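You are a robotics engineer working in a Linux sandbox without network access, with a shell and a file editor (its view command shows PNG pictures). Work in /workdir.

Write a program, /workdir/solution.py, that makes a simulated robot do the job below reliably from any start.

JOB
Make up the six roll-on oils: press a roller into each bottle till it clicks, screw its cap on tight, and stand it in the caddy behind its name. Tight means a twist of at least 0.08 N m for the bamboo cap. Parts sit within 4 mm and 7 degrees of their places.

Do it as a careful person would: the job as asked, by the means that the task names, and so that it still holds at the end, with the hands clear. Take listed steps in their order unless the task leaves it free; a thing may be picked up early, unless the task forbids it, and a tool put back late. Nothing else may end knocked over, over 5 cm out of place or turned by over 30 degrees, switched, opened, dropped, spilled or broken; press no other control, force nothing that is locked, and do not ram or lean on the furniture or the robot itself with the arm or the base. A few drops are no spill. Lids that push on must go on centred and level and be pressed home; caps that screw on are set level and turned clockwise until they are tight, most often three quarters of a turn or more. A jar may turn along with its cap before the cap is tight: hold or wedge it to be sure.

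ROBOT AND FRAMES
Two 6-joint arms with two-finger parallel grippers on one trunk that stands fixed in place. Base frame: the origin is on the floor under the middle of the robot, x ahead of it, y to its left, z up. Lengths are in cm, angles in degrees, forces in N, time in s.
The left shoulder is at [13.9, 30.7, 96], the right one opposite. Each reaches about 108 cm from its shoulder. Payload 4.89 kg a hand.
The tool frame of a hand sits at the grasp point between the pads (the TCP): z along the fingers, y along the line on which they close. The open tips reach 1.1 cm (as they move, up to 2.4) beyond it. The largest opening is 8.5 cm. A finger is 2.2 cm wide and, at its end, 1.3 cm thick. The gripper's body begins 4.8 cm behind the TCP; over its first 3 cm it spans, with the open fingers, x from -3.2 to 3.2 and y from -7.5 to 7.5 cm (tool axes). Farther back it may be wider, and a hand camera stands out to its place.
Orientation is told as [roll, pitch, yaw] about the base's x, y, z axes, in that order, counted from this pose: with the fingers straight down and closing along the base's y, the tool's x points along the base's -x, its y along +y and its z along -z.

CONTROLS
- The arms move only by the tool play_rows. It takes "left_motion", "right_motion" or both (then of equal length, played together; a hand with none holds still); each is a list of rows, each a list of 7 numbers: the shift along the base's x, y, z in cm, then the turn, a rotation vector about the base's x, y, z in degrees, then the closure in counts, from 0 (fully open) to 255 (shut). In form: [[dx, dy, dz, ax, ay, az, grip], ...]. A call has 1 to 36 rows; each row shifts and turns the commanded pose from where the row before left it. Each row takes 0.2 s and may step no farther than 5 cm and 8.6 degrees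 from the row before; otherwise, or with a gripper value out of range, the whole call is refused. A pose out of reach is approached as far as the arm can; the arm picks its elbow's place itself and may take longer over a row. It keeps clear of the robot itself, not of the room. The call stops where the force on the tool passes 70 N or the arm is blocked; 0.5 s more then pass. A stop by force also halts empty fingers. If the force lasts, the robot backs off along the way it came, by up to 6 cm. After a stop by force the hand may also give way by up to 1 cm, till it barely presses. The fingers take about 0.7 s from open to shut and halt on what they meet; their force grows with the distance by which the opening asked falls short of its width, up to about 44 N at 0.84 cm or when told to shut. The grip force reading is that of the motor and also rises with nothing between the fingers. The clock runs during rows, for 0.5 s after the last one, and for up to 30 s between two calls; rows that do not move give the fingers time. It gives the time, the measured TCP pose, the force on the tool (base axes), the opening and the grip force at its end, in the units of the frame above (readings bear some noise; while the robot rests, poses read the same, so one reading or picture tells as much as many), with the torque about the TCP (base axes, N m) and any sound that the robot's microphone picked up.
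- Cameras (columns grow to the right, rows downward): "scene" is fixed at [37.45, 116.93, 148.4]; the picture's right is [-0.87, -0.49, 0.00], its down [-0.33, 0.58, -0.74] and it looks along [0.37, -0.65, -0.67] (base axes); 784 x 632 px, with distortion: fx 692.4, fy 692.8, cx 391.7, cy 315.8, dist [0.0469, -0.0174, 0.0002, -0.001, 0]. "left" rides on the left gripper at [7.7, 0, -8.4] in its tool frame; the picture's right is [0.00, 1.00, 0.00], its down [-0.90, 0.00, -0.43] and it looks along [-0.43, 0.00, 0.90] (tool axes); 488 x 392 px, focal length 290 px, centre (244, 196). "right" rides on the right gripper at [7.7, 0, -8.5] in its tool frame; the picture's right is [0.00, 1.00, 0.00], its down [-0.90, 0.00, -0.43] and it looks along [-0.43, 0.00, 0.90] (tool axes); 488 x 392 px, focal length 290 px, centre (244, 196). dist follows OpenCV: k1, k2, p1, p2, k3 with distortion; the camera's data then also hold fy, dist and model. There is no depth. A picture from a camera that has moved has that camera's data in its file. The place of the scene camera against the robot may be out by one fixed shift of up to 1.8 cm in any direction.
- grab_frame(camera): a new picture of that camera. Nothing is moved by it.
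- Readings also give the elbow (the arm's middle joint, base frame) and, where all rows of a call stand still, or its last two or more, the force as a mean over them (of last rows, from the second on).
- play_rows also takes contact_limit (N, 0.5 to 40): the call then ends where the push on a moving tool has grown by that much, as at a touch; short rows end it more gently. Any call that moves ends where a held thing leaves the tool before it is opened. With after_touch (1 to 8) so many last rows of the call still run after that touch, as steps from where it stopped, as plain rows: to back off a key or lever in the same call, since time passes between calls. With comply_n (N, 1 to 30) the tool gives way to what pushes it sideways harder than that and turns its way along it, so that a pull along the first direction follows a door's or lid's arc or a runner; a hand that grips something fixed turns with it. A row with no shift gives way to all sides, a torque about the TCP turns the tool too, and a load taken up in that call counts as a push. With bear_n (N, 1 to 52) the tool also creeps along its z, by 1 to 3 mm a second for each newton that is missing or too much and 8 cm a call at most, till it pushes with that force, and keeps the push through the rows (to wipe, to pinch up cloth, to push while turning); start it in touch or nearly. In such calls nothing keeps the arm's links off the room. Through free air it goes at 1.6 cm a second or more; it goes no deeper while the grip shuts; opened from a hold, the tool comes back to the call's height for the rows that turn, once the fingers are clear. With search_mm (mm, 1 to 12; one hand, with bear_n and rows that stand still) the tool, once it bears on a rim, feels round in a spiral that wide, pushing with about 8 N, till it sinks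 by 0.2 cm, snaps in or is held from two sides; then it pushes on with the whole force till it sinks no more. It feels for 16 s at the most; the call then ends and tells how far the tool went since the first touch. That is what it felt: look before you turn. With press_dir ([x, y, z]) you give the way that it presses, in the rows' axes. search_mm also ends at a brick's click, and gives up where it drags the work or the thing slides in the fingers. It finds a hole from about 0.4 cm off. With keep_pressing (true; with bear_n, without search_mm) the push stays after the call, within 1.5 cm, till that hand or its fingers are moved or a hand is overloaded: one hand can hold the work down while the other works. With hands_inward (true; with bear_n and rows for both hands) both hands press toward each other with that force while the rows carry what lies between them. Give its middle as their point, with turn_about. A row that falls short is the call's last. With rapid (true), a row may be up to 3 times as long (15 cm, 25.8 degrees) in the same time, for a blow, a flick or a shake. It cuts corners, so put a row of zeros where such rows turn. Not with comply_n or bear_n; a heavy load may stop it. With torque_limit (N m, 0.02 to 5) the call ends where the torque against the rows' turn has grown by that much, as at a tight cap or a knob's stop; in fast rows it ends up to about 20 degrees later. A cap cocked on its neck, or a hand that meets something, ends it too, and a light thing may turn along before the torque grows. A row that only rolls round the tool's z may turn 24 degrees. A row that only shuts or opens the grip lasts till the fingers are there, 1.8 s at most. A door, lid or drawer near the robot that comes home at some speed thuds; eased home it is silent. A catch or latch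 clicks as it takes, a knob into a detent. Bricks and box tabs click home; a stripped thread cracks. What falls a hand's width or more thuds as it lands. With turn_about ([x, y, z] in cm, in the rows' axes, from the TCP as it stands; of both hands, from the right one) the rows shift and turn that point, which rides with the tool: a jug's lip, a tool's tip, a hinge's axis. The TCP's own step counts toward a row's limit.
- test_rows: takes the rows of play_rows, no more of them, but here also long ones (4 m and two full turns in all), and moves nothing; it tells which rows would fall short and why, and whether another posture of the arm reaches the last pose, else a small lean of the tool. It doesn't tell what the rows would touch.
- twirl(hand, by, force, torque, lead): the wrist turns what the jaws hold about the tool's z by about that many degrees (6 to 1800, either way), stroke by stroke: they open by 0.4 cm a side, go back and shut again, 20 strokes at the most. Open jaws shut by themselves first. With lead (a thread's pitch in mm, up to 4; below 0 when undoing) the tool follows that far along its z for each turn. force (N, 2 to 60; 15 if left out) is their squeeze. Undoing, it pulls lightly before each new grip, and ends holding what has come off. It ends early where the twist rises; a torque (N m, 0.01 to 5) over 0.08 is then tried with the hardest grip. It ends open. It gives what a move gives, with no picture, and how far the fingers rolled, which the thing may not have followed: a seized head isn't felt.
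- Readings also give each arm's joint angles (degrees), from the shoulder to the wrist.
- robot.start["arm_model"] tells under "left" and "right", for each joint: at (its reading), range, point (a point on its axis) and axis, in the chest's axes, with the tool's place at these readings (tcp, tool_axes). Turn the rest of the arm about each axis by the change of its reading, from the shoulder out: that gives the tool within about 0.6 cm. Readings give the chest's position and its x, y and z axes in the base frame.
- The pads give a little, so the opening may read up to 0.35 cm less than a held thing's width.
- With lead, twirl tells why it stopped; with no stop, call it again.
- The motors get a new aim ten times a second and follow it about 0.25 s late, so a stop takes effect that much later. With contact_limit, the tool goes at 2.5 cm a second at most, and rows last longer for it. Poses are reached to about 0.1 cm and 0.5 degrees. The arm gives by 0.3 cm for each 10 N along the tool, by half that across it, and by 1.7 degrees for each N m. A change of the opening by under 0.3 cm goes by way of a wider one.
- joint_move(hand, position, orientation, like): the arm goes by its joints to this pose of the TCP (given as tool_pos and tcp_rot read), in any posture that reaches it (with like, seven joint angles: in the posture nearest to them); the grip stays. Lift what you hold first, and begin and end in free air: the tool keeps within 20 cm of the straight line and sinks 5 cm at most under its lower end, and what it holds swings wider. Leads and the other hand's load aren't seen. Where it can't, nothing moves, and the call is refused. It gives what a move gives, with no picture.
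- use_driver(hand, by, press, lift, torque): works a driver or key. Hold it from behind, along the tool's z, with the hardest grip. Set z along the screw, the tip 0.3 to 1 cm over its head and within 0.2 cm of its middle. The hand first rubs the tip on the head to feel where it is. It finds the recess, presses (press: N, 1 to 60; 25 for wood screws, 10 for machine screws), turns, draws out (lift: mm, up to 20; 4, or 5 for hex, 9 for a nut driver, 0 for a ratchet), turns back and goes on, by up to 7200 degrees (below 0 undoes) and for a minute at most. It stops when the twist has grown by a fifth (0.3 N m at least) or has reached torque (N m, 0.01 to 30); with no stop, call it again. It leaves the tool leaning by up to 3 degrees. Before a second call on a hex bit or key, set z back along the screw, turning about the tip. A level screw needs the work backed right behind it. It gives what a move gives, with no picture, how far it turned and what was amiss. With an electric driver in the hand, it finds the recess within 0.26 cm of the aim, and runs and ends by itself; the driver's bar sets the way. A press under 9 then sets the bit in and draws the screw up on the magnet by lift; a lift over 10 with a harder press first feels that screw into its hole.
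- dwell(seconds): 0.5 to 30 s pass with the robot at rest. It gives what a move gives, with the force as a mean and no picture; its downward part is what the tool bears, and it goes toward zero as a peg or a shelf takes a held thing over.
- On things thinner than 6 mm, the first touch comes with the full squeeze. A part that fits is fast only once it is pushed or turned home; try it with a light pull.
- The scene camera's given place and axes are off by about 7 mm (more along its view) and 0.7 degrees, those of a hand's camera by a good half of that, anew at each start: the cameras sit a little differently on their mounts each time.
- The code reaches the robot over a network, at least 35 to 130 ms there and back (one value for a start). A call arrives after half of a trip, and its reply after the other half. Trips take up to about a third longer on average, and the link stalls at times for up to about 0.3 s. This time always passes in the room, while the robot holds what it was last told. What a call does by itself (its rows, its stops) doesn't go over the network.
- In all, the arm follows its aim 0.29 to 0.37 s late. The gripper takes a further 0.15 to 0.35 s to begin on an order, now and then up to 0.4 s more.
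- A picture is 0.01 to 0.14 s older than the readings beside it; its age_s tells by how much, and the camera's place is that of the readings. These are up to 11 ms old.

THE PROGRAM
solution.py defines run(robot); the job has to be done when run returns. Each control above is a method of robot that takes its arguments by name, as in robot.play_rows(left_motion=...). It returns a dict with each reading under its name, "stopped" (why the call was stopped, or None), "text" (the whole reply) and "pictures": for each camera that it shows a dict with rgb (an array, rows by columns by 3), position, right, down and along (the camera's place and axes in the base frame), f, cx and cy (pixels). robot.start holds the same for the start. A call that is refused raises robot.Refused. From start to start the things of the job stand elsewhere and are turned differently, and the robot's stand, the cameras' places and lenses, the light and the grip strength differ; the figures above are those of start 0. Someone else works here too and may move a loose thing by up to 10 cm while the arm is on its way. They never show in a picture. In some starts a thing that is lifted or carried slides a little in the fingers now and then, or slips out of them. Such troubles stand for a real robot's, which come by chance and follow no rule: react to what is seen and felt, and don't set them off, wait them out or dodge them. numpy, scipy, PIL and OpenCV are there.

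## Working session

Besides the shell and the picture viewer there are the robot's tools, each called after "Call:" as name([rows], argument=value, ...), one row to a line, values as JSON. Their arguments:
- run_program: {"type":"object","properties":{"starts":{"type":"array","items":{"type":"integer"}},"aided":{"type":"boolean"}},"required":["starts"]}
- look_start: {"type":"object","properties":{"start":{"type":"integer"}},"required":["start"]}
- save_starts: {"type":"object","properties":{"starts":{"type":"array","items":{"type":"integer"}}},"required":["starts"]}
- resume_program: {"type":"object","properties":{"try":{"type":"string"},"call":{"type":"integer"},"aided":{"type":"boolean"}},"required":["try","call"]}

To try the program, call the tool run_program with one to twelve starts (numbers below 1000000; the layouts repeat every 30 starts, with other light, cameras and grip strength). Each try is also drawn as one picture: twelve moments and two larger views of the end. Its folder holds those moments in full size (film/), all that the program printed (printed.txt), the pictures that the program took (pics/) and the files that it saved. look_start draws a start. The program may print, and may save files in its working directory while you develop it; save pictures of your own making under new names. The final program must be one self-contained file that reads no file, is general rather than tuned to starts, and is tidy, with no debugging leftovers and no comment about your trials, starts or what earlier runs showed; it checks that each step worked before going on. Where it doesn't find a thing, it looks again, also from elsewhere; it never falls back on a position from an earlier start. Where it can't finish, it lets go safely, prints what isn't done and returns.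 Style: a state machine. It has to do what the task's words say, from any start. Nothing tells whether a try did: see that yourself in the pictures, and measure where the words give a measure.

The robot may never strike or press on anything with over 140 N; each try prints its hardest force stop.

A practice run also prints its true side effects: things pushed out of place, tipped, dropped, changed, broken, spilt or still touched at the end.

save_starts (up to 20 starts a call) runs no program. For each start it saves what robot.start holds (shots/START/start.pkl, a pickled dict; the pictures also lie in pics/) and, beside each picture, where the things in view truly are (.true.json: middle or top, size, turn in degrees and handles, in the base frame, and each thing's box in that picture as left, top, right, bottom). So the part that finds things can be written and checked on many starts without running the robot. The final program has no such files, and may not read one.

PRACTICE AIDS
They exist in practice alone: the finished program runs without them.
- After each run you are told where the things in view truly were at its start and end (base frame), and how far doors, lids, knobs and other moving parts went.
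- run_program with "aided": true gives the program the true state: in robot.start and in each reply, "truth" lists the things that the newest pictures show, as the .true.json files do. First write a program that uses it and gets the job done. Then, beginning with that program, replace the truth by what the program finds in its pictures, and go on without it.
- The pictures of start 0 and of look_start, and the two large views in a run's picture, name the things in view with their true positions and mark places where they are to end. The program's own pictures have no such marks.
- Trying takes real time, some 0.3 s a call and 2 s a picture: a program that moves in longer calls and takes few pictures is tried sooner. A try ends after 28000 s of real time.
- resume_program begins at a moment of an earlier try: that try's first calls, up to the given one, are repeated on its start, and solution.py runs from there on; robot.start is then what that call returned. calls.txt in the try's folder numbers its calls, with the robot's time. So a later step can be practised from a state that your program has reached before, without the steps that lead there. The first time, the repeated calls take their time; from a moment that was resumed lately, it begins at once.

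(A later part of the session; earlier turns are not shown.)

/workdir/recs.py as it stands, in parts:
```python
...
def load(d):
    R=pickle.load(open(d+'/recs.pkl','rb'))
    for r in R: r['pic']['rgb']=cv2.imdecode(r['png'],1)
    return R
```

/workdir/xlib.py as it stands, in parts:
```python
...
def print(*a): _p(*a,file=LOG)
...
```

Call:
run_program(starts=[120,121,122,131,132,133,134,135,136,137,138,139], aided=false)

```text
start 120: the program ran to its end; ended at 2001 s after 828 calls; force stops 0; side effects: none; picture: runs/021_start120/film.png
truly, at the start (base frame, cm): walnut oil caddy middle [91.2, 49.1, 75.6], turned -76.0 degrees; red roll-on bottle middle [77.2, 55.4, 77.7], turned -46.0 degrees; orange roll-on bottle middle [65.9, 48.5, 77.7], turned 58.0 degrees; yellow roll-on bottle middle [73.1, 47.9, 77.7], turned 28.0 degrees; green roll-on bottle middle [79.8, 41.8, 77.7], turned 107.0 degrees; blue roll-on bottle middle [66.8, 57.6, 77.7], turned -114.0 degrees; purple roll-on bottle middle [75.2, 60.9, 77.7], turned -91.0 degrees; roller insert middle [63.6, 73.8, 75.1], turned -122.0 degrees; bamboo cap middle [72.9, 29.1, 75.6], turned -96.0 degrees; roller insert middle [80.1, 60.6, 75.1], turned 129.0 degrees; bamboo cap middle [67.0, 30.8, 75.6], turned -120.0 degrees; roller insert middle [92.6, 73.6, 75.1], turned 145.0 degrees; bamboo cap middle [73.8, 13.0, 75.6], turned -70.0 degrees; roller insert middle [92.8, 77.1, 75.1], turned -95.0 degrees; bamboo cap middle [67.6, 43.1, 75.6], turned -103.0 degrees; roller insert middle [83.2, 97.0, 75.1], turned 85.0 degrees
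truly, at the end (base frame, cm): walnut oil caddy middle [91.2, 49.2, 75.6], turned -76.0 degrees; red roll-on bottle middle [89.0, 63.0, 78.7], turned -76.0 degrees; orange roll-on bottle middle [90.5, 57.6, 78.7], turned 109.0 degrees; yellow roll-on bottle middle [91.6, 52.2, 78.7], turned 31.0 degrees; green roll-on bottle middle [93.0, 46.8, 78.7], turned 11.0 degrees; blue roll-on bottle middle [94.3, 41.3, 78.7], turned 123.0 degrees; purple roll-on bottle middle [95.8, 35.9, 78.7], turned -124.0 degrees; bamboo cap middle [91.6, 52.2, 82.9], turned 0.0 degrees; bamboo cap middle [93.0, 46.8, 82.8], turned -102.0 degrees; bamboo cap middle [90.5, 57.6, 82.8], turned 107.0 degrees; bamboo cap middle [94.3, 41.3, 82.8], turned 14.0 degrees; bamboo cap middle [95.8, 35.9, 82.8], turned -13.0 degrees; bamboo cap middle [89.0, 63.0, 82.8], turned -1.0 degrees; roller holder middle [75.5, 80.5, 74.9], turned -90.0 degrees; clay saucer middle [67.0, -26.0, 74.6], turned -90.0 degrees; tall bamboo frame middle [84.2, -18.0, 75.5], turned 180.0 degrees
PRESS_ROLLER: the left fingers didn't close on the roller.
SCREW_CAP: the cap didn't take its thread.
6 of 6 oils are made up and stand in the caddy.

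start 121: the program ran to its end; ended at 1509 s after 608 calls; force stops 0; side effects: none; picture: runs/021_start121/film.png
truly, at the start (base frame, cm): walnut oil caddy middle [93.2, 49.8, 75.6], turned -89.0 degrees; red roll-on bottle middle [83.0, 38.3, 77.7], turned -101.0 degrees; orange roll-on bottle middle [75.3, 69.3, 77.7], turned -91.0 degrees; yellow roll-on bottle middle [76.4, 43.0, 77.7], turned 74.0 degrees; green roll-on bottle middle [75.5, 35.8, 77.7], turned -84.0 degrees; blue roll-on bottle middle [73.6, 49.6, 77.7], turned -78.0 degrees; purple roll-on bottle middle [72.1, 56.0, 77.7], turned -49.0 degrees; roller insert middle [91.7, 71.8, 75.1], turned -22.0 degrees; bamboo cap middle [70.0, 39.4, 75.6], turned -72.0 degrees; roller insert middle [68.3, 60.4, 75.1], turned -44.0 degrees; bamboo cap middle [68.7, 29.7, 75.6], turned -54.0 degrees; roller insert middle [81.1, 51.2, 75.1], turned 96.0 degrees; bamboo cap middle [74.7, 13.1, 75.6], turned 104.0 degrees; roller insert middle [66.1, 87.7, 75.1], turned 47.0 degrees; bamboo cap middle [77.8, 30.3, 75.6], turned -63.0 degrees; roller insert middle [87.5, 74.2, 75.1], turned -26.0 degrees
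truly, at the end (base frame, cm): walnut oil caddy middle [93.2, 49.8, 75.6], turned -89.0 degrees; red roll-on bottle middle [94.3, 63.8, 78.7], turned -86.0 degrees; orange roll-on bottle middle [94.4, 58.2, 78.7], turned -47.0 degrees; yellow roll-on bottle middle [94.4, 52.6, 78.7], turned 27.0 degrees; green roll-on bottle middle [94.4, 47.1, 78.7], turned -24.0 degrees; blue roll-on bottle middle [94.5, 41.4, 78.7], turned -85.0 degrees; purple roll-on bottle middle [94.5, 35.8, 78.7], turned -19.0 degrees; bamboo cap middle [94.5, 41.4, 82.8], turned 42.0 degrees; bamboo cap middle [94.5, 35.8, 82.8], turned 82.0 degrees; bamboo cap middle [94.4, 47.1, 82.8], turned -108.0 degrees; bamboo cap middle [94.4, 52.6, 82.8], turned 71.0 degrees; bamboo cap middle [94.3, 63.8, 82.8], turned 36.0 degrees; bamboo cap middle [94.4, 58.2, 82.8], turned 71.0 degrees; roller holder middle [75.5, 80.5, 74.9], turned -90.0 degrees; clay saucer middle [67.0, -26.0, 74.6], turned -90.0 degrees
6 of 6 oils are made up and stand in the caddy.

start 122: the program ran to its end; ended at 1718 s after 746 calls; force stops 0; side effects: none; picture: runs/021_start122/film.png
truly, at the start (base frame, cm): walnut oil caddy middle [93.1, 49.0, 75.6], turned -106.0 degrees; red roll-on bottle middle [79.4, 56.6, 77.7], turned -61.0 degrees; orange roll-on bottle middle [66.2, 64.6, 77.7], turned 147.0 degrees; yellow roll-on bottle middle [78.4, 43.8, 77.7], turned 108.0 degrees; green roll-on bottle middle [76.6, 37.3, 77.7], turned -55.0 degrees; blue roll-on bottle middle [73.1, 65.5, 77.7], turned -98.0 degrees; purple roll-on bottle middle [78.8, 63.8, 77.7], turned -83.0 degrees; roller insert middle [86.9, 74.7, 75.1], turned -60.0 degrees; bamboo cap middle [67.3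, 34.4, 75.6], turned -71.0 degrees; roller insert middle [87.8, 84.9, 75.1], turned -128.0 degrees; bamboo cap middle [66.0, 26.6, 75.6], turned -125.0 degrees; roller insert middle [69.2, 52.1, 75.1], turned -52.0 degrees; bamboo cap middle [68.6, 16.6, 75.6], turned -61.0 degrees; roller insert middle [64.4, 51.8, 75.1], turned 20.0 degrees; bamboo cap middle [75.4, 28.1, 75.6], turned -91.0 degrees; roller insert middle [92.3, 74.8, 75.1], turned -119.0 degrees
truly, at the end (base frame, cm): walnut oil caddy middle [93.1, 49.0, 75.6], turned -106.0 degrees; red roll-on bottle middle [98.2, 62.1, 78.7], turned -88.0 degrees; orange roll-on bottle middle [96.6, 56.7, 78.7], turned 177.0 degrees; yellow roll-on bottle middle [95.0, 51.3, 78.7], turned 110.0 degrees; green roll-on bottle middle [93.5, 46.0, 78.7], turned 34.0 degrees; blue roll-on bottle middle [91.9, 40.6, 78.7], turned -76.0 degrees; purple roll-on bottle middle [90.2, 35.2, 78.7], turned -113.0 degrees; bamboo cap middle [90.2, 35.2, 82.8], turned 81.0 degrees; bamboo cap middle [98.2, 62.1, 82.8], turned -46.0 degrees; bamboo cap middle [96.6, 56.7, 82.8], turned 90.0 degrees; bamboo cap middle [93.5, 45.9, 82.8], turned 30.0 degrees; bamboo cap middle [95.0, 51.3, 82.8], turned -107.0 degrees; bamboo cap middle [91.9, 40.6, 82.8], turned -7.0 degrees; roller holder middle [75.5, 80.5, 74.9], turned -90.0 degrees
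CLAMP: the bottle is no longer in the fingers.
CLAMP: the bottle is no longer in the fingers.
6 of 6 oils are made up and stand in the caddy.

start 131: the program ran to its end; ended at 1767 s after 735 calls; force stops 0; side effects: none; picture: runs/021_start131/film.png
truly, at the start (base frame, cm): walnut oil caddy middle [94.4, 50.4, 75.6], turned -88.0 degrees; red roll-on bottle middle [81.1, 55.8, 77.7], turned -62.0 degrees; orange roll-on bottle middle [70.0, 62.8, 77.7], turned -150.0 degrees; yellow roll-on bottle middle [76.1, 44.6, 77.7], turned 170.0 degrees; green roll-on bottle middle [68.9, 41.0, 77.7], turned -51.0 degrees; blue roll-on bottle middle [74.7, 49.9, 77.7], turned -118.0 degrees; purple roll-on bottle middle [76.5, 63.2, 77.7], turned -77.0 degrees; roller insert middle [80.6, 68.5, 75.1], turned 41.0 degrees; bamboo cap middle [83.9, 35.5, 75.6], turned -91.0 degrees; roller insert middle [66.8, 52.8, 75.1], turned -42.0 degrees; bamboo cap middle [72.5, 30.5, 75.6], turned -66.0 degrees; roller insert middle [64.6, 96.0, 75.1], turned -107.0 degrees; bamboo cap middle [85.9, 10.1, 75.6], turned 10.0 degrees; roller insert middle [70.2, 67.8, 75.1], turned -14.0 degrees; bamboo cap middle [91.2, 27.4, 75.6], turned -68.0 degrees; roller insert middle [81.1, 92.5, 75.1], turned -108.0 degrees
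truly, at the end (base frame, cm): walnut oil caddy middle [94.2, 50.4, 75.6], turned -88.0 degrees; red roll-on bottle middle [95.0, 64.5, 78.7], turned -79.0 degrees; orange roll-on bottle middle [95.1, 58.8, 78.7], turned -117.0 degrees; yellow roll-on bottle middle [95.3, 53.3, 78.7], turned 113.0 degrees; green roll-on bottle middle [95.5, 47.7, 78.7], turned 9.0 degrees; blue roll-on bottle middle [95.6, 42.1, 78.7], turned -171.0 degrees; purple roll-on bottle middle [95.9, 36.5, 78.7], turned -168.0 degrees; bamboo cap middle [95.9, 36.5, 82.8], turned -32.0 degrees; bamboo cap middle [95.1, 58.8, 82.8], turned 98.0 degrees; bamboo cap middle [95.5, 47.7, 82.8], turned 174.0 degrees; bamboo cap middle [95.0, 64.5, 82.8], turned 74.0 degrees; bamboo cap middle [95.6, 42.1, 82.8], turned -62.0 degrees; bamboo cap middle [95.3, 53.3, 82.8], turned 70.0 degrees; roller holder middle [75.5, 80.5, 74.9], turned -90.0 degrees
SEAT_CAP: the left fingers didn't close on the cap.
6 of 6 oils are made up and stand in the caddy.

start 132: the program ran to its end; ended at 1520 s after 609 calls; force stops 0; side effects: none; picture: runs/021_start132/film.png
truly, at the start (base frame, cm): walnut oil caddy middle [90.5, 48.4, 75.6], turned -93.0 degrees; red roll-on bottle middle [81.0, 51.1, 77.7], turned -53.0 degrees; orange roll-on bottle middle [64.6, 50.2, 77.7], turned -81.0 degrees; yellow roll-on bottle middle [79.9, 42.5, 77.7], turned -90.0 degrees; green roll-on bottle middle [69.4, 43.7, 77.7], turned -52.0 degrees; blue roll-on bottle middle [75.3, 55.9, 77.7], turned -75.0 degrees; purple roll-on bottle middle [81.3, 60.1, 77.7], turned 22.0 degrees; roller insert middle [90.8, 71.0, 75.1], turned 118.0 degrees; bamboo cap middle [64.3, 36.3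, 75.6], turned -85.0 degrees; roller insert middle [64.7, 55.9, 75.1], turned 20.0 degrees; bamboo cap middle [85.0, 22.5, 75.6], turned -61.0 degrees; roller insert middle [91.8, 97.5, 75.1], turned -133.0 degrees; bamboo cap middle [69.5, 21.5, 75.6], turned 61.0 degrees; roller insert middle [70.8, 58.1, 75.1], turned -82.0 degrees; bamboo cap middle [81.3, 31.7, 75.6], turned -99.0 degrees; roller insert middle [68.1, 69.2, 75.1], turned 97.0 degrees
truly, at the end (base frame, cm): walnut oil caddy middle [90.4, 48.5, 75.6], turned -93.0 degrees; red roll-on bottle middle [92.3, 62.4, 78.7], turned -53.0 degrees; orange roll-on bottle middle [92.0, 56.9, 78.7], turned -37.0 degrees; yellow roll-on bottle middle [91.7, 51.2, 78.7], turned -87.0 degrees; green roll-on bottle middle [91.4, 45.7, 78.7], turned 6.0 degrees; blue roll-on bottle middle [91.1, 40.0, 78.7], turned -30.0 degrees; purple roll-on bottle middle [90.8, 34.4, 78.7], turned -10.0 degrees; bamboo cap middle [92.0, 56.9, 82.8], turned 45.0 degrees; bamboo cap middle [90.8, 34.4, 82.8], turned 12.0 degrees; bamboo cap middle [91.4, 45.7, 82.8], turned -168.0 degrees; bamboo cap middle [92.3, 62.4, 82.8], turned -15.0 degrees; bamboo cap middle [91.7, 51.2, 82.8], turned -15.0 degrees; bamboo cap middle [91.1, 40.0, 82.8], turned -36.0 degrees; roller holder middle [75.5, 80.5, 74.9], turned -90.0 degrees
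6 of 6 oils are made up and stand in the caddy.

start 133: the program ran to its end; ended at 1677 s after 708 calls; force stops 0; side effects: none; picture: runs/021_start133/film.png
truly, at the start (base frame, cm): walnut oil caddy middle [91.1, 56.7, 75.6], turned -89.0 degrees; red roll-on bottle middle [82.7, 53.7, 77.7], turned -64.0 degrees; orange roll-on bottle middle [75.6, 67.6, 77.7], turned -77.0 degrees; yellow roll-on bottle middle [75.4, 46.4, 77.7], turned -5.0 degrees; green roll-on bottle middle [71.1, 41.9, 77.7], turned -94.0 degrees; blue roll-on bottle middle [75.9, 55.5, 77.7], turned -62.0 degrees; purple roll-on bottle middle [81.2, 65.1, 77.7], turned -45.0 degrees; roller insert middle [68.8, 69.3, 75.1], turned 46.0 degrees; bamboo cap middle [65.2, 40.8, 75.6], turned -59.0 degrees; roller insert middle [84.4, 78.9, 75.1], turned -41.0 degrees; bamboo cap middle [68.9, 35.2, 75.6], turned -94.0 degrees; roller insert middle [66.8, 94.6, 75.1], turned -30.0 degrees; bamboo cap middle [83.1, 17.1, 75.6], turned -180.0 degrees; roller insert middle [83.9, 75.0, 75.1], turned -78.0 degrees; bamboo cap middle [85.9, 29.6, 75.6], turned -53.0 degrees; roller insert middle [64.6, 82.7, 75.1], turned -51.0 degrees
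truly, at the end (base frame, cm): walnut oil caddy middle [91.1, 56.7, 75.6], turned -89.0 degrees; red roll-on bottle middle [91.9, 70.7, 78.7], turned -95.0 degrees; orange roll-on bottle middle [92.2, 65.2, 78.7], turned -46.0 degrees; yellow roll-on bottle middle [92.2, 59.7, 78.7], turned 39.0 degrees; green roll-on bottle middle [92.4, 53.9, 78.7], turned -49.0 degrees; blue roll-on bottle middle [92.5, 48.4, 78.7], turned -18.0 degrees; purple roll-on bottle middle [92.6, 42.8, 78.7], turned -43.0 degrees; bamboo cap middle [92.4, 53.9, 82.8], turned 61.0 degrees; bamboo cap middle [92.2, 65.2, 82.8], turned 10.0 degrees; bamboo cap middle [92.2, 59.7, 82.8], turned -30.0 degrees; bamboo cap middle [91.9, 70.7, 82.8], turned 41.0 degrees; bamboo cap middle [92.6, 42.8, 82.8], turned 16.0 degrees; bamboo cap middle [92.5, 48.4, 82.8], turned 75.0 degrees; roller holder middle [75.5, 80.5, 74.9], turned -90.0 degrees
SEAT_CAP: the left fingers didn't close on the cap.
6 of 6 oils are made up and stand in the caddy.

start 134: the program ran to its end; ended at 1181 s after 480 calls; force stops 0; side effects: ro cap0 is still touched; picture: runs/021_start134/film.png
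truly, at the start (base frame, cm): walnut oil caddy middle [89.6, 49.8, 75.6], turned -83.0 degrees; red roll-on bottle middle [75.4, 51.1, 77.7], turned -93.0 degrees; orange roll-on bottle middle [71.0, 63.2, 77.7], turned 135.0 degrees; yellow roll-on bottle middle [74.1, 41.0, 77.7], turned -4.0 degrees; green roll-on bottle middle [68.2, 45.6, 77.7], turned -105.0 degrees; blue roll-on bottle middle [80.3, 45.6, 77.7], turned -89.0 degrees; purple roll-on bottle middle [74.8, 58.3, 77.7], turned -171.0 degrees; roller insert middle [94.2, 71.3, 75.1], turned -67.0 degrees; bamboo cap middle [68.6, 37.4, 75.6], turned -90.0 degrees; roller insert middle [66.2, 59.6, 75.1], turned -19.0 degrees; bamboo cap middle [68.6, 27.3, 75.6], turned -89.0 degrees; roller insert middle [63.3, 78.6, 75.1], turned -7.0 degrees; bamboo cap middle [83.7, 10.8, 75.6], turned -79.0 degrees; roller insert middle [70.5, 57.7, 75.1], turned 29.0 degrees; bamboo cap middle [75.2, 31.9, 75.6], turned -90.0 degrees; roller insert middle [83.0, 82.7, 75.1], turned -88.0 degrees
truly, at the end (base frame, cm): walnut oil caddy middle [89.5, 49.8, 75.6], turned -83.0 degrees; red roll-on bottle middle [89.0, 64.0, 78.7], turned -76.0 degrees; orange roll-on bottle middle [71.0, 63.2, 77.7], turned 135.0 degrees; yellow roll-on bottle middle [83.3, 26.0, 77.7], turned -4.0 degrees; green roll-on bottle middle [68.2, 45.6, 77.7], turned -105.0 degrees; blue roll-on bottle middle [91.7, 41.7, 78.7], turned -75.0 degrees; purple roll-on bottle middle [92.3, 36.1, 78.7], turned 158.0 degrees; bamboo cap middle [85.6, 26.0, 81.2], turned -50.0 degrees; bamboo cap middle [68.6, 27.3, 75.6], turned -89.0 degrees; roller insert middle [63.3, 78.6, 75.1], turned -7.0 degrees; bamboo cap middle [83.7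, 10.8, 75.6], turned -79.0 degrees; bamboo cap middle [92.3, 36.1, 82.8], turned -31.0 degrees; bamboo cap middle [91.7, 41.7, 82.8], turned 72.0 degrees; roller insert middle [65.1, 63.8, 75.1], turned 151.0 degrees; bamboo cap middle [89.0, 64.0, 82.8], turned 107.0 degrees; leaflet middle [110.7, 49.4, 87.3], turned -91.0 degrees
STOW: the left hand met something on its way.
RECOVER: the left hand met something on its way.
RECOVER: the left hand met something on its way.
RECOVER: the left hand met something on its way.
RECOVER: the left hand met something on its way.
RECOVER: the left hand met something on its way.
RECOVER: the left hand met something on its way.
RECOVER: the left hand met something on its way.
RECOVER: the left hand met something on its way.
RECOVER: the left hand met something on its way.
RECOVER: the left hand met something on its way.
RECOVER: the left hand met something on its way.
RECOVER: the left hand met something on its way.
RECOVER: the left hand met something on its way.
RECOVER: the left hand met something on its way.
RECOVER: the left hand met something on its way.
RECOVER: the left hand met something on its way.
RECOVER: the left hand met something on its way.
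RECOVER: the left hand met something on its way.
RECOVER: the left hand met something on its way.
RECOVER: the left hand met something on its way.
RECOVER: something is under the oil.
RECOVER: something is under the oil.
RECOVER: something is under the oil.
RECOVER: something is under the oil.
RECOVER: something is under the oil.
RECOVER: something is under the oil.
RECOVER: something is under the oil.
RECOVER: something is under the oil.
RECOVER: something is under the oil.
RECOVER: something is under the oil.
The hands aren't clear: something is under the oil.
Not done for the orange oil: roller, cap and caddy.
Not done for the yellow oil: caddy.
Not done for the green oil: roller, cap and caddy.
3 of 6 oils are made up and stand in the caddy.

start 135: the program ran to its end; ended at 1641 s after 689 calls; force stops 0; side effects: none; picture: runs/021_start135/film.png
truly, at the start (base frame, cm): walnut oil caddy middle [93.1, 48.5, 75.6], turned -108.0 degrees; red roll-on bottle middle [80.7, 54.0, 77.7], turned -61.0 degrees; orange roll-on bottle middle [69.0, 62.3, 77.7], turned -121.0 degrees; yellow roll-on bottle middle [76.6, 38.3, 77.7], turned -30.0 degrees; green roll-on bottle middle [68.9, 37.6, 77.7], turned 31.0 degrees; blue roll-on bottle middle [65.4, 47.3, 77.7], turned -97.0 degrees; purple roll-on bottle middle [77.0, 61.3, 77.7], turned -93.0 degrees; roller insert middle [83.9, 72.7, 75.1], turned 173.0 degrees; bamboo cap middle [70.6, 32.1, 75.6], turned -116.0 degrees; roller insert middle [90.0, 83.2, 75.1], turned -177.0 degrees; bamboo cap middle [67.3, 20.2, 75.6], turned -163.0 degrees; roller insert middle [62.8, 71.6, 75.1], turned -123.0 degrees; bamboo cap middle [63.4, 29.5, 75.6], turned -61.0 degrees; roller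 insert middle [80.3, 66.6, 75.1], turned -94.0 degrees; bamboo cap middle [79.6, 32.3, 75.6], turned -61.0 degrees; roller insert middle [65.2, 67.5, 75.1], turned 116.0 degrees
truly, at the end (base frame, cm): walnut oil caddy middle [93.1, 48.5, 75.6], turned -108.0 degrees; red roll-on bottle middle [98.5, 61.4, 78.7], turned -91.0 degrees; orange roll-on bottle middle [96.8, 56.1, 78.7], turned -91.0 degrees; yellow roll-on bottle middle [95.1, 50.9, 78.7], turned -30.0 degrees; green roll-on bottle middle [93.4, 45.5, 78.7], turned 58.0 degrees; blue roll-on bottle middle [91.7, 40.1, 78.7], turned -68.0 degrees; purple roll-on bottle middle [90.0, 34.8, 78.7], turned -123.0 degrees; bamboo cap middle [90.0, 34.8, 82.8], turned 15.0 degrees; bamboo cap middle [93.4, 45.5, 82.8], turned -60.0 degrees; bamboo cap middle [91.7, 40.1, 82.8], turned 59.0 degrees; bamboo cap middle [95.1, 50.9, 82.8], turned 28.0 degrees; bamboo cap middle [96.8, 56.1, 82.8], turned -38.0 degrees; bamboo cap middle [98.5, 61.4, 82.8], turned -17.0 degrees; roller holder middle [75.5, 80.5, 74.9], turned -90.0 degrees
SEAT_CAP: the left fingers didn't close on the cap.
6 of 6 oils are made up and stand in the caddy.

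start 136: the program ran to its end; ended at 1940 s after 820 calls; force stops 0; side effects: none; picture: runs/021_start136/film.png
truly, at the start (base frame, cm): walnut oil caddy middle [90.1, 48.6, 75.6], turned -88.0 degrees; red roll-on bottle middle [78.0, 55.9, 77.7], turned 140.0 degrees; orange roll-on bottle middle [78.6, 67.4, 77.7], turned -118.0 degrees; yellow roll-on bottle middle [80.5, 41.4, 77.7], turned 107.0 degrees; green roll-on bottle middle [74.8, 45.2, 77.7], turned 167.0 degrees; blue roll-on bottle middle [67.7, 45.6, 77.7], turned -114.0 degrees; purple roll-on bottle middle [77.8, 60.5, 77.7], turned -90.0 degrees; roller insert middle [82.0, 50.6, 75.1], turned 23.0 degrees; bamboo cap middle [73.2, 31.3, 75.6], turned -82.0 degrees; roller insert middle [98.0, 70.4, 75.1], turned 20.0 degrees; bamboo cap middle [84.0, 16.1, 75.6], turned -101.0 degrees; roller insert middle [71.2, 97.4, 75.1], turned 144.0 degrees; bamboo cap middle [81.9, 9.1, 75.6], turned -18.0 degrees; roller insert middle [84.1, 80.2, 75.1], turned 1.0 degrees; bamboo cap middle [89.3, 23.6, 75.6], turned -123.0 degrees; roller insert middle [82.4, 56.6, 75.1], turned -84.0 degrees
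truly, at the end (base frame, cm): walnut oil caddy middle [90.1, 48.6, 75.6], turned -88.0 degrees; red roll-on bottle middle [90.8, 62.6, 78.7], turned -161.0 degrees; orange roll-on bottle middle [91.0, 57.1, 78.7], turned -132.0 degrees; yellow roll-on bottle middle [91.2, 51.4, 78.7], turned 107.0 degrees; green roll-on bottle middle [91.6, 45.8, 78.7], turned 161.0 degrees; blue roll-on bottle middle [91.7, 40.3, 78.7], turned -99.0 degrees; purple roll-on bottle middle [91.9, 34.6, 78.7], turned -148.0 degrees; bamboo cap middle [90.8, 62.6, 82.8], turned 72.0 degrees; bamboo cap middle [91.6, 45.8, 82.8], turned 0.0 degrees; bamboo cap middle [91.7, 40.3, 82.8], turned 146.0 degrees; bamboo cap middle [91.0, 57.1, 82.8], turned -18.0 degrees; bamboo cap middle [91.9, 34.6, 82.8], turned -17.0 degrees; bamboo cap middle [91.2, 51.4, 82.8], turned 48.0 degrees; roller holder middle [75.5, 80.5, 74.9], turned -90.0 degrees
PRESS_ROLLER: the left fingers didn't close on the roller.
PRESS_ROLLER: the roller is no longer in the fingers.
6 of 6 oils are made up and stand in the caddy.

start 137: the program ran to its end; ended at 1724 s after 710 calls; force stops 0; side effects: none; picture: runs/021_start137/film.png
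truly, at the start (base frame, cm): walnut oil caddy middle [89.7, 48.0, 75.6], turned -89.0 degrees; red roll-on bottle middle [74.5, 47.9, 77.7], turned -85.0 degrees; orange roll-on bottle middle [80.7, 68.9, 77.7], turned -150.0 degrees; yellow roll-on bottle middle [79.5, 47.4, 77.7], turned -27.0 degrees; green roll-on bottle middle [69.8, 35.2, 77.7], turned -88.0 degrees; blue roll-on bottle middle [68.1, 50.9, 77.7], turned 159.0 degrees; purple roll-on bottle middle [74.1, 63.9, 77.7], turned 126.0 degrees; roller insert middle [73.8, 69.2, 75.1], turned -142.0 degrees; bamboo cap middle [74.9, 36.9, 75.6], turned -84.0 degrees; roller insert middle [75.9, 57.8, 75.1], turned 41.0 degrees; bamboo cap middle [66.0, 23.8, 75.6], turned -116.0 degrees; roller insert middle [64.7, 62.0, 75.1], turned 123.0 degrees; bamboo cap middle [71.3, 14.0, 75.6], turned -68.0 degrees; roller insert middle [100.5, 61.5, 75.1], turned 166.0 degrees; bamboo cap middle [81.9, 36.3, 75.6], turned 87.0 degrees; roller insert middle [65.6, 75.7, 75.1], turned -76.0 degrees
truly, at the end (base frame, cm): walnut oil caddy middle [89.5, 48.0, 75.6], turned -89.0 degrees; red roll-on bottle middle [90.4, 62.1, 78.7], turned -41.0 degrees; orange roll-on bottle middle [90.5, 56.5, 78.7], turned 148.0 degrees; yellow roll-on bottle middle [90.6, 50.8, 78.7], turned 75.0 degrees; green roll-on bottle middle [90.7, 45.3, 78.7], turned -28.0 degrees; blue roll-on bottle middle [90.9, 39.6, 78.7], turned -154.0 degrees; purple roll-on bottle middle [91.1, 34.1, 78.7], turned 97.0 degrees; bamboo cap middle [91.1, 34.1, 82.8], turned -9.0 degrees; bamboo cap middle [90.9, 39.6, 82.8], turned 22.0 degrees; bamboo cap middle [90.7, 45.3, 82.8], turned -155.0 degrees; bamboo cap middle [90.6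, 50.8, 82.8], turned -126.0 degrees; bamboo cap middle [90.5, 56.5, 82.8], turned -4.0 degrees; bamboo cap middle [90.4, 62.1, 82.8], turned -55.0 degrees; tall bamboo frame middle [84.2, -18.0, 75.5], turned 180.0 degrees; roller holder middle [75.5, 80.5, 74.9], turned -90.0 degrees
SEAT_CAP: the left fingers didn't close on the cap.
6 of 6 oils are made up and stand in the caddy.

start 138: the program ran to its end; ended at 1606 s after 693 calls; force stops 0; side effects: none; picture: runs/021_start138/film.png
truly, at the start (base frame, cm): walnut oil caddy middle [88.7, 50.6, 75.6], turned -89.0 degrees; red roll-on bottle middle [76.8, 52.3, 77.7], turned -38.0 degrees; orange roll-on bottle middle [69.2, 67.3, 77.7], turned -74.0 degrees; yellow roll-on bottle middle [78.5, 45.9, 77.7], turned -168.0 degrees; green roll-on bottle middle [71.6, 47.5, 77.7], turned 136.0 degrees; blue roll-on bottle middle [65.8, 48.0, 77.7], turned -103.0 degrees; purple roll-on bottle middle [72.9, 57.4, 77.7], turned -68.0 degrees; roller insert middle [93.4, 73.7, 75.1], turned -27.0 degrees; bamboo cap middle [66.9, 30.8, 75.6], turned -24.0 degrees; roller insert middle [83.5, 78.4, 75.1], turned -178.0 degrees; bamboo cap middle [72.2, 24.2, 75.6], turned -103.0 degrees; roller insert middle [98.2, 59.2, 75.1], turned 32.0 degrees; bamboo cap middle [77.3, 12.1, 75.6], turned -123.0 degrees; roller insert middle [74.5, 66.4, 75.1], turned -176.0 degrees; bamboo cap middle [69.2, 41.6, 75.6], turned -127.0 degrees; roller insert middle [87.0, 77.0, 75.1], turned 152.0 degrees
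truly, at the end (base frame, cm): walnut oil caddy middle [88.6, 50.6, 75.6], turned -89.0 degrees; red roll-on bottle middle [89.5, 64.7, 78.7], turned -6.0 degrees; orange roll-on bottle middle [89.6, 59.1, 78.7], turned -43.0 degrees; yellow roll-on bottle middle [89.8, 53.5, 78.7], turned -131.0 degrees; green roll-on bottle middle [89.8, 47.8, 78.7], turned -178.0 degrees; blue roll-on bottle middle [89.9, 42.3, 78.7], turned -65.0 degrees; purple roll-on bottle middle [90.0, 36.6, 78.7], turned -99.0 degrees; bamboo cap middle [89.6, 59.1, 82.8], turned 126.0 degrees; bamboo cap middle [90.0, 36.6, 82.8], turned -15.0 degrees; bamboo cap middle [89.9, 42.3, 82.8], turned 20.0 degrees; bamboo cap middle [89.8, 47.8, 82.9], turned 26.0 degrees; bamboo cap middle [89.8, 53.5, 82.8], turned 0.0 degrees; bamboo cap middle [89.5, 64.7, 82.8], turned 4.0 degrees; roller holder middle [75.5, 80.5, 74.9], turned -90.0 degrees
6 of 6 oils are made up and stand in the caddy.

start 139: the program ran to its end; ended at 1883 s after 758 calls; force stops 0; side effects: none; picture: runs/021_start139/film.png
truly, at the start (base frame, cm): walnut oil caddy middle [90.0, 52.3, 75.6], turned -90.0 degrees; red roll-on bottle middle [77.2, 53.0, 77.7], turned -32.0 degrees; orange roll-on bottle middle [71.8, 58.2, 77.7], turned -157.0 degrees; yellow roll-on bottle middle [73.1, 48.1, 77.7], turned -84.0 degrees; green roll-on bottle middle [71.3, 39.8, 77.7], turned -87.0 degrees; blue roll-on bottle middle [65.6, 45.5, 77.7], turned -111.0 degrees; purple roll-on bottle middle [78.7, 62.1, 77.7], turned -88.0 degrees; roller insert middle [96.5, 74.6, 75.1], turned 142.0 degrees; bamboo cap middle [83.6, 25.2, 75.6], turned -121.0 degrees; roller insert middle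 [76.7, 58.1, 75.1], turned -21.0 degrees; bamboo cap middle [73.1, 26.5, 75.6], turned -69.0 degrees; roller insert middle [81.9, 56.7, 75.1], turned 164.0 degrees; bamboo cap middle [83.8, 9.9, 75.6], turned -100.0 degrees; roller insert middle [76.2, 66.6, 75.1], turned -19.0 degrees; bamboo cap middle [76.4, 42.0, 75.6], turned -124.0 degrees; roller insert middle [97.7, 65.5, 75.1], turned 152.0 degrees
truly, at the end (base frame, cm): walnut oil caddy middle [89.8, 52.2, 75.6], turned -90.0 degrees; red roll-on bottle middle [90.9, 66.1, 78.7], turned -45.0 degrees; orange roll-on bottle middle [91.0, 60.7, 78.7], turned -126.0 degrees; yellow roll-on bottle middle [91.1, 55.0, 78.7], turned -85.0 degrees; green roll-on bottle middle [90.9, 49.4, 78.7], turned -42.0 degrees; blue roll-on bottle middle [91.1, 43.8, 78.7], turned -66.0 degrees; purple roll-on bottle middle [91.1, 38.1, 78.7], turned -120.0 degrees; bamboo cap middle [91.1, 55.0, 82.8], turned 15.0 degrees; bamboo cap middle [91.0, 60.7, 82.8], turned 68.0 degrees; bamboo cap middle [90.9, 66.1, 82.8], turned 53.0 degrees; bamboo cap middle [91.1, 38.1, 82.8], turned -33.0 degrees; bamboo cap middle [90.9, 49.4, 82.8], turned 32.0 degrees; bamboo cap middle [91.1, 43.8, 82.9], turned 53.0 degrees; roller holder middle [75.5, 80.5, 74.9], turned -90.0 degrees
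PRESS_ROLLER: the left fingers didn't close on the roller.
6 of 6 oils are made up and stand in the caddy.
```

```bash
cd /workdir; ls runs/021_start134 runs/021_start134/film; ls runs/021_start134/pics | wc -l; ls runs/021_start134/pics | tail -12; head -c 600 runs/021_start134/calls.txt; echo; sed -n 385,425p runs/021_start134/calls.txt | cut -c1-220
```

```text
runs/021_start134:
calls.txt
film
film.png
pics
printed.txt
solution.py

runs/021_start134/film:
00_0s.png
01_37s.png
02_88s.png
03_134s.png
04_198s.png
05_285s.png
06_363s.png
07_505s.png
08_697s.png
09_859s.png
10_1011s.png
11_1181s.png
122
379_left.json
379_left.png
394_left.json
394_left.png
396_left.json
396_left.png
398_left.json
398_left.png
441_left.json
441_left.png
443_left.json
443_left.png
1 1.7 s play_rows
2 6.4 s joint_move
3 10.9 s play_rows
4 11.0 s grab_frame
5 13.7 s play_rows
6 13.8 s grab_frame
7 16.5 s play_rows
8 16.6 s grab_frame
9 19.3 s play_rows
10 19.4 s grab_frame
11 22.1 s play_rows
12 22.2 s grab_frame
13 24.9 s play_rows
14 25.0 s grab_frame
15 27.5 s play_rows
16 27.6 s grab_frame
17 30.5 s play_rows
18 30.6 s grab_frame
19 33.5 s play_rows
20 33.6 s grab_frame
21 36.5 s play_rows
22 36.6 s grab_frame
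23 39.5 s play_rows
24 39.6 s grab_frame
25 43.5 s play_rows
26 43.6 s grab_frame
27 49.7 s play_rows
28 49.8 s grab_frame
29 52.9 s play_rows
30 53.0 s grab_fr
385 937.3 s play_rows
386 938.4 s play_rows
387 939.7 s play_rows
388 945.1 s play_rows
389 948.8 s play_rows
390 948.9 s grab_frame
391 950.8 s play_rows
392 950.9 s grab_frame
393 952.4 s play_rows
394 957.3 s play_rows
395 960.2 s play_rows
396 964.5 s play_rows
397 965.6 s play_rows
398 969.5 s play_rows
399 970.5 s play_rows
400 974.4 s play_rows
401 975.4 s play_rows
402 979.3 s play_rows
403 980.3 s play_rows
404 985.1 s play_rows
405 986.2 s play_rows
406 990.3 s play_rows
407 991.4 s play_rows
408 996.2 s play_rows
409 997.3 s play_rows
410 1001.5 s play_rows
411 1002.5 s play_rows
412 1006.4 s play_rows
413 1007.5 s play_rows
414 1011.3 s play_rows
415 1012.4 s play_rows
416 1017.0 s play_rows
417 1018.0 s play_rows
418 1022.1 s play_rows
419 1023.2 s play_rows
420 1027.6 s play_rows
421 1028.7 s play_rows
422 1033.7 s play_rows
423 1034.7 s play_rows
424 1038.9 s play_rows
425 1040.0 s play_rows
```

View /workdir/runs/021_start134/film.png

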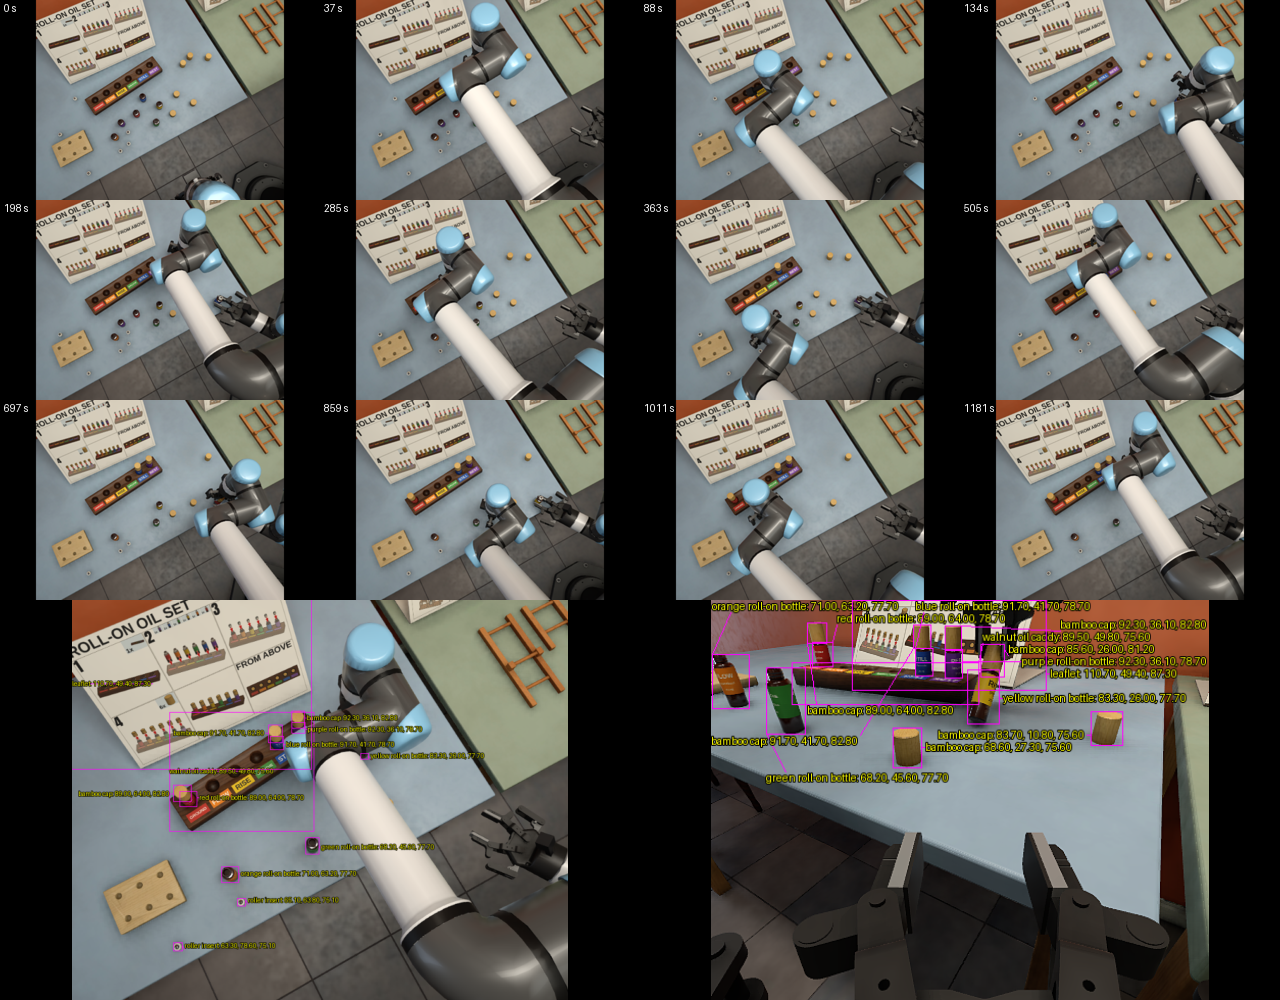

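```bash
cd /workdir && python - <<'EOF'
import cv2,glob,numpy as np,json
fs=sorted(glob.glob('runs/021_start134/pics/*_left.png'))
print([f[-12:-9] for f in fs])
for f in fs[-2:]: print(json.load(open(f[:-3]+'json'))['position'])
names=[f for f in fs]
import re
n=[int(f[-12:-9]) for f in fs]
# stow pairs: pictures that come two apart and have no third
pairs=[i for i in range(len(n)-1) if n[i+1]-n[i]==2 and (i+2>=len(n) or n[i+2]-n[i+1]>2) and n[i]-n[i-1]>2]
print([n[i] for i in pairs])
ims=[cv2.imread(fs[i+k]) for i in pairs[-2:] for k in (0,1)]
cv2.imwrite('v/m.png',np.vstack([np.hstack(ims[:2]),np.hstack(ims[2:])]))
EOF
grep -n grab runs/021_start134/calls.txt | tail -4; sed -n 380,393p runs/021_start134/calls.txt
```

```text
['000', '005', '008', '010', '013', '015', '018', '020', '023', '025', '028', '030', '033', '036', '038', '051', '053', '056', '079', '081', '084', '098', '100', '102', '144', '146', '154', '156', '158', '178', '181', '183', '198', '200', '203', '243', '245', '252', '254', '256', '276', '278', '280', '295', '297', '300', '340', '342', '350', '352', '354', '375', '377', '379', '394', '396', '398', '441', '443']
[77.22, 48.42, 98.75]
[82.98, 50.97, 96.38]
[8, 13, 18, 23, 28, 36, 51, 79, 144, 181, 198, 243, 295, 340, 441]
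347:347 845.8 s grab_frame
349:349 850.2 s grab_frame
390:390 948.9 s grab_frame
392:392 950.9 s grab_frame
380 924.6 s play_rows
381 925.9 s play_rows
382 928.2 s play_rows
383 931.2 s play_rows
384 933.0 s play_rows
385 937.3 s play_rows
386 938.4 s play_rows
387 939.7 s play_rows
388 945.1 s play_rows
389 948.8 s play_rows
390 948.9 s grab_frame
391 950.8 s play_rows
392 950.9 s grab_frame
393 952.4 s play_rows
```

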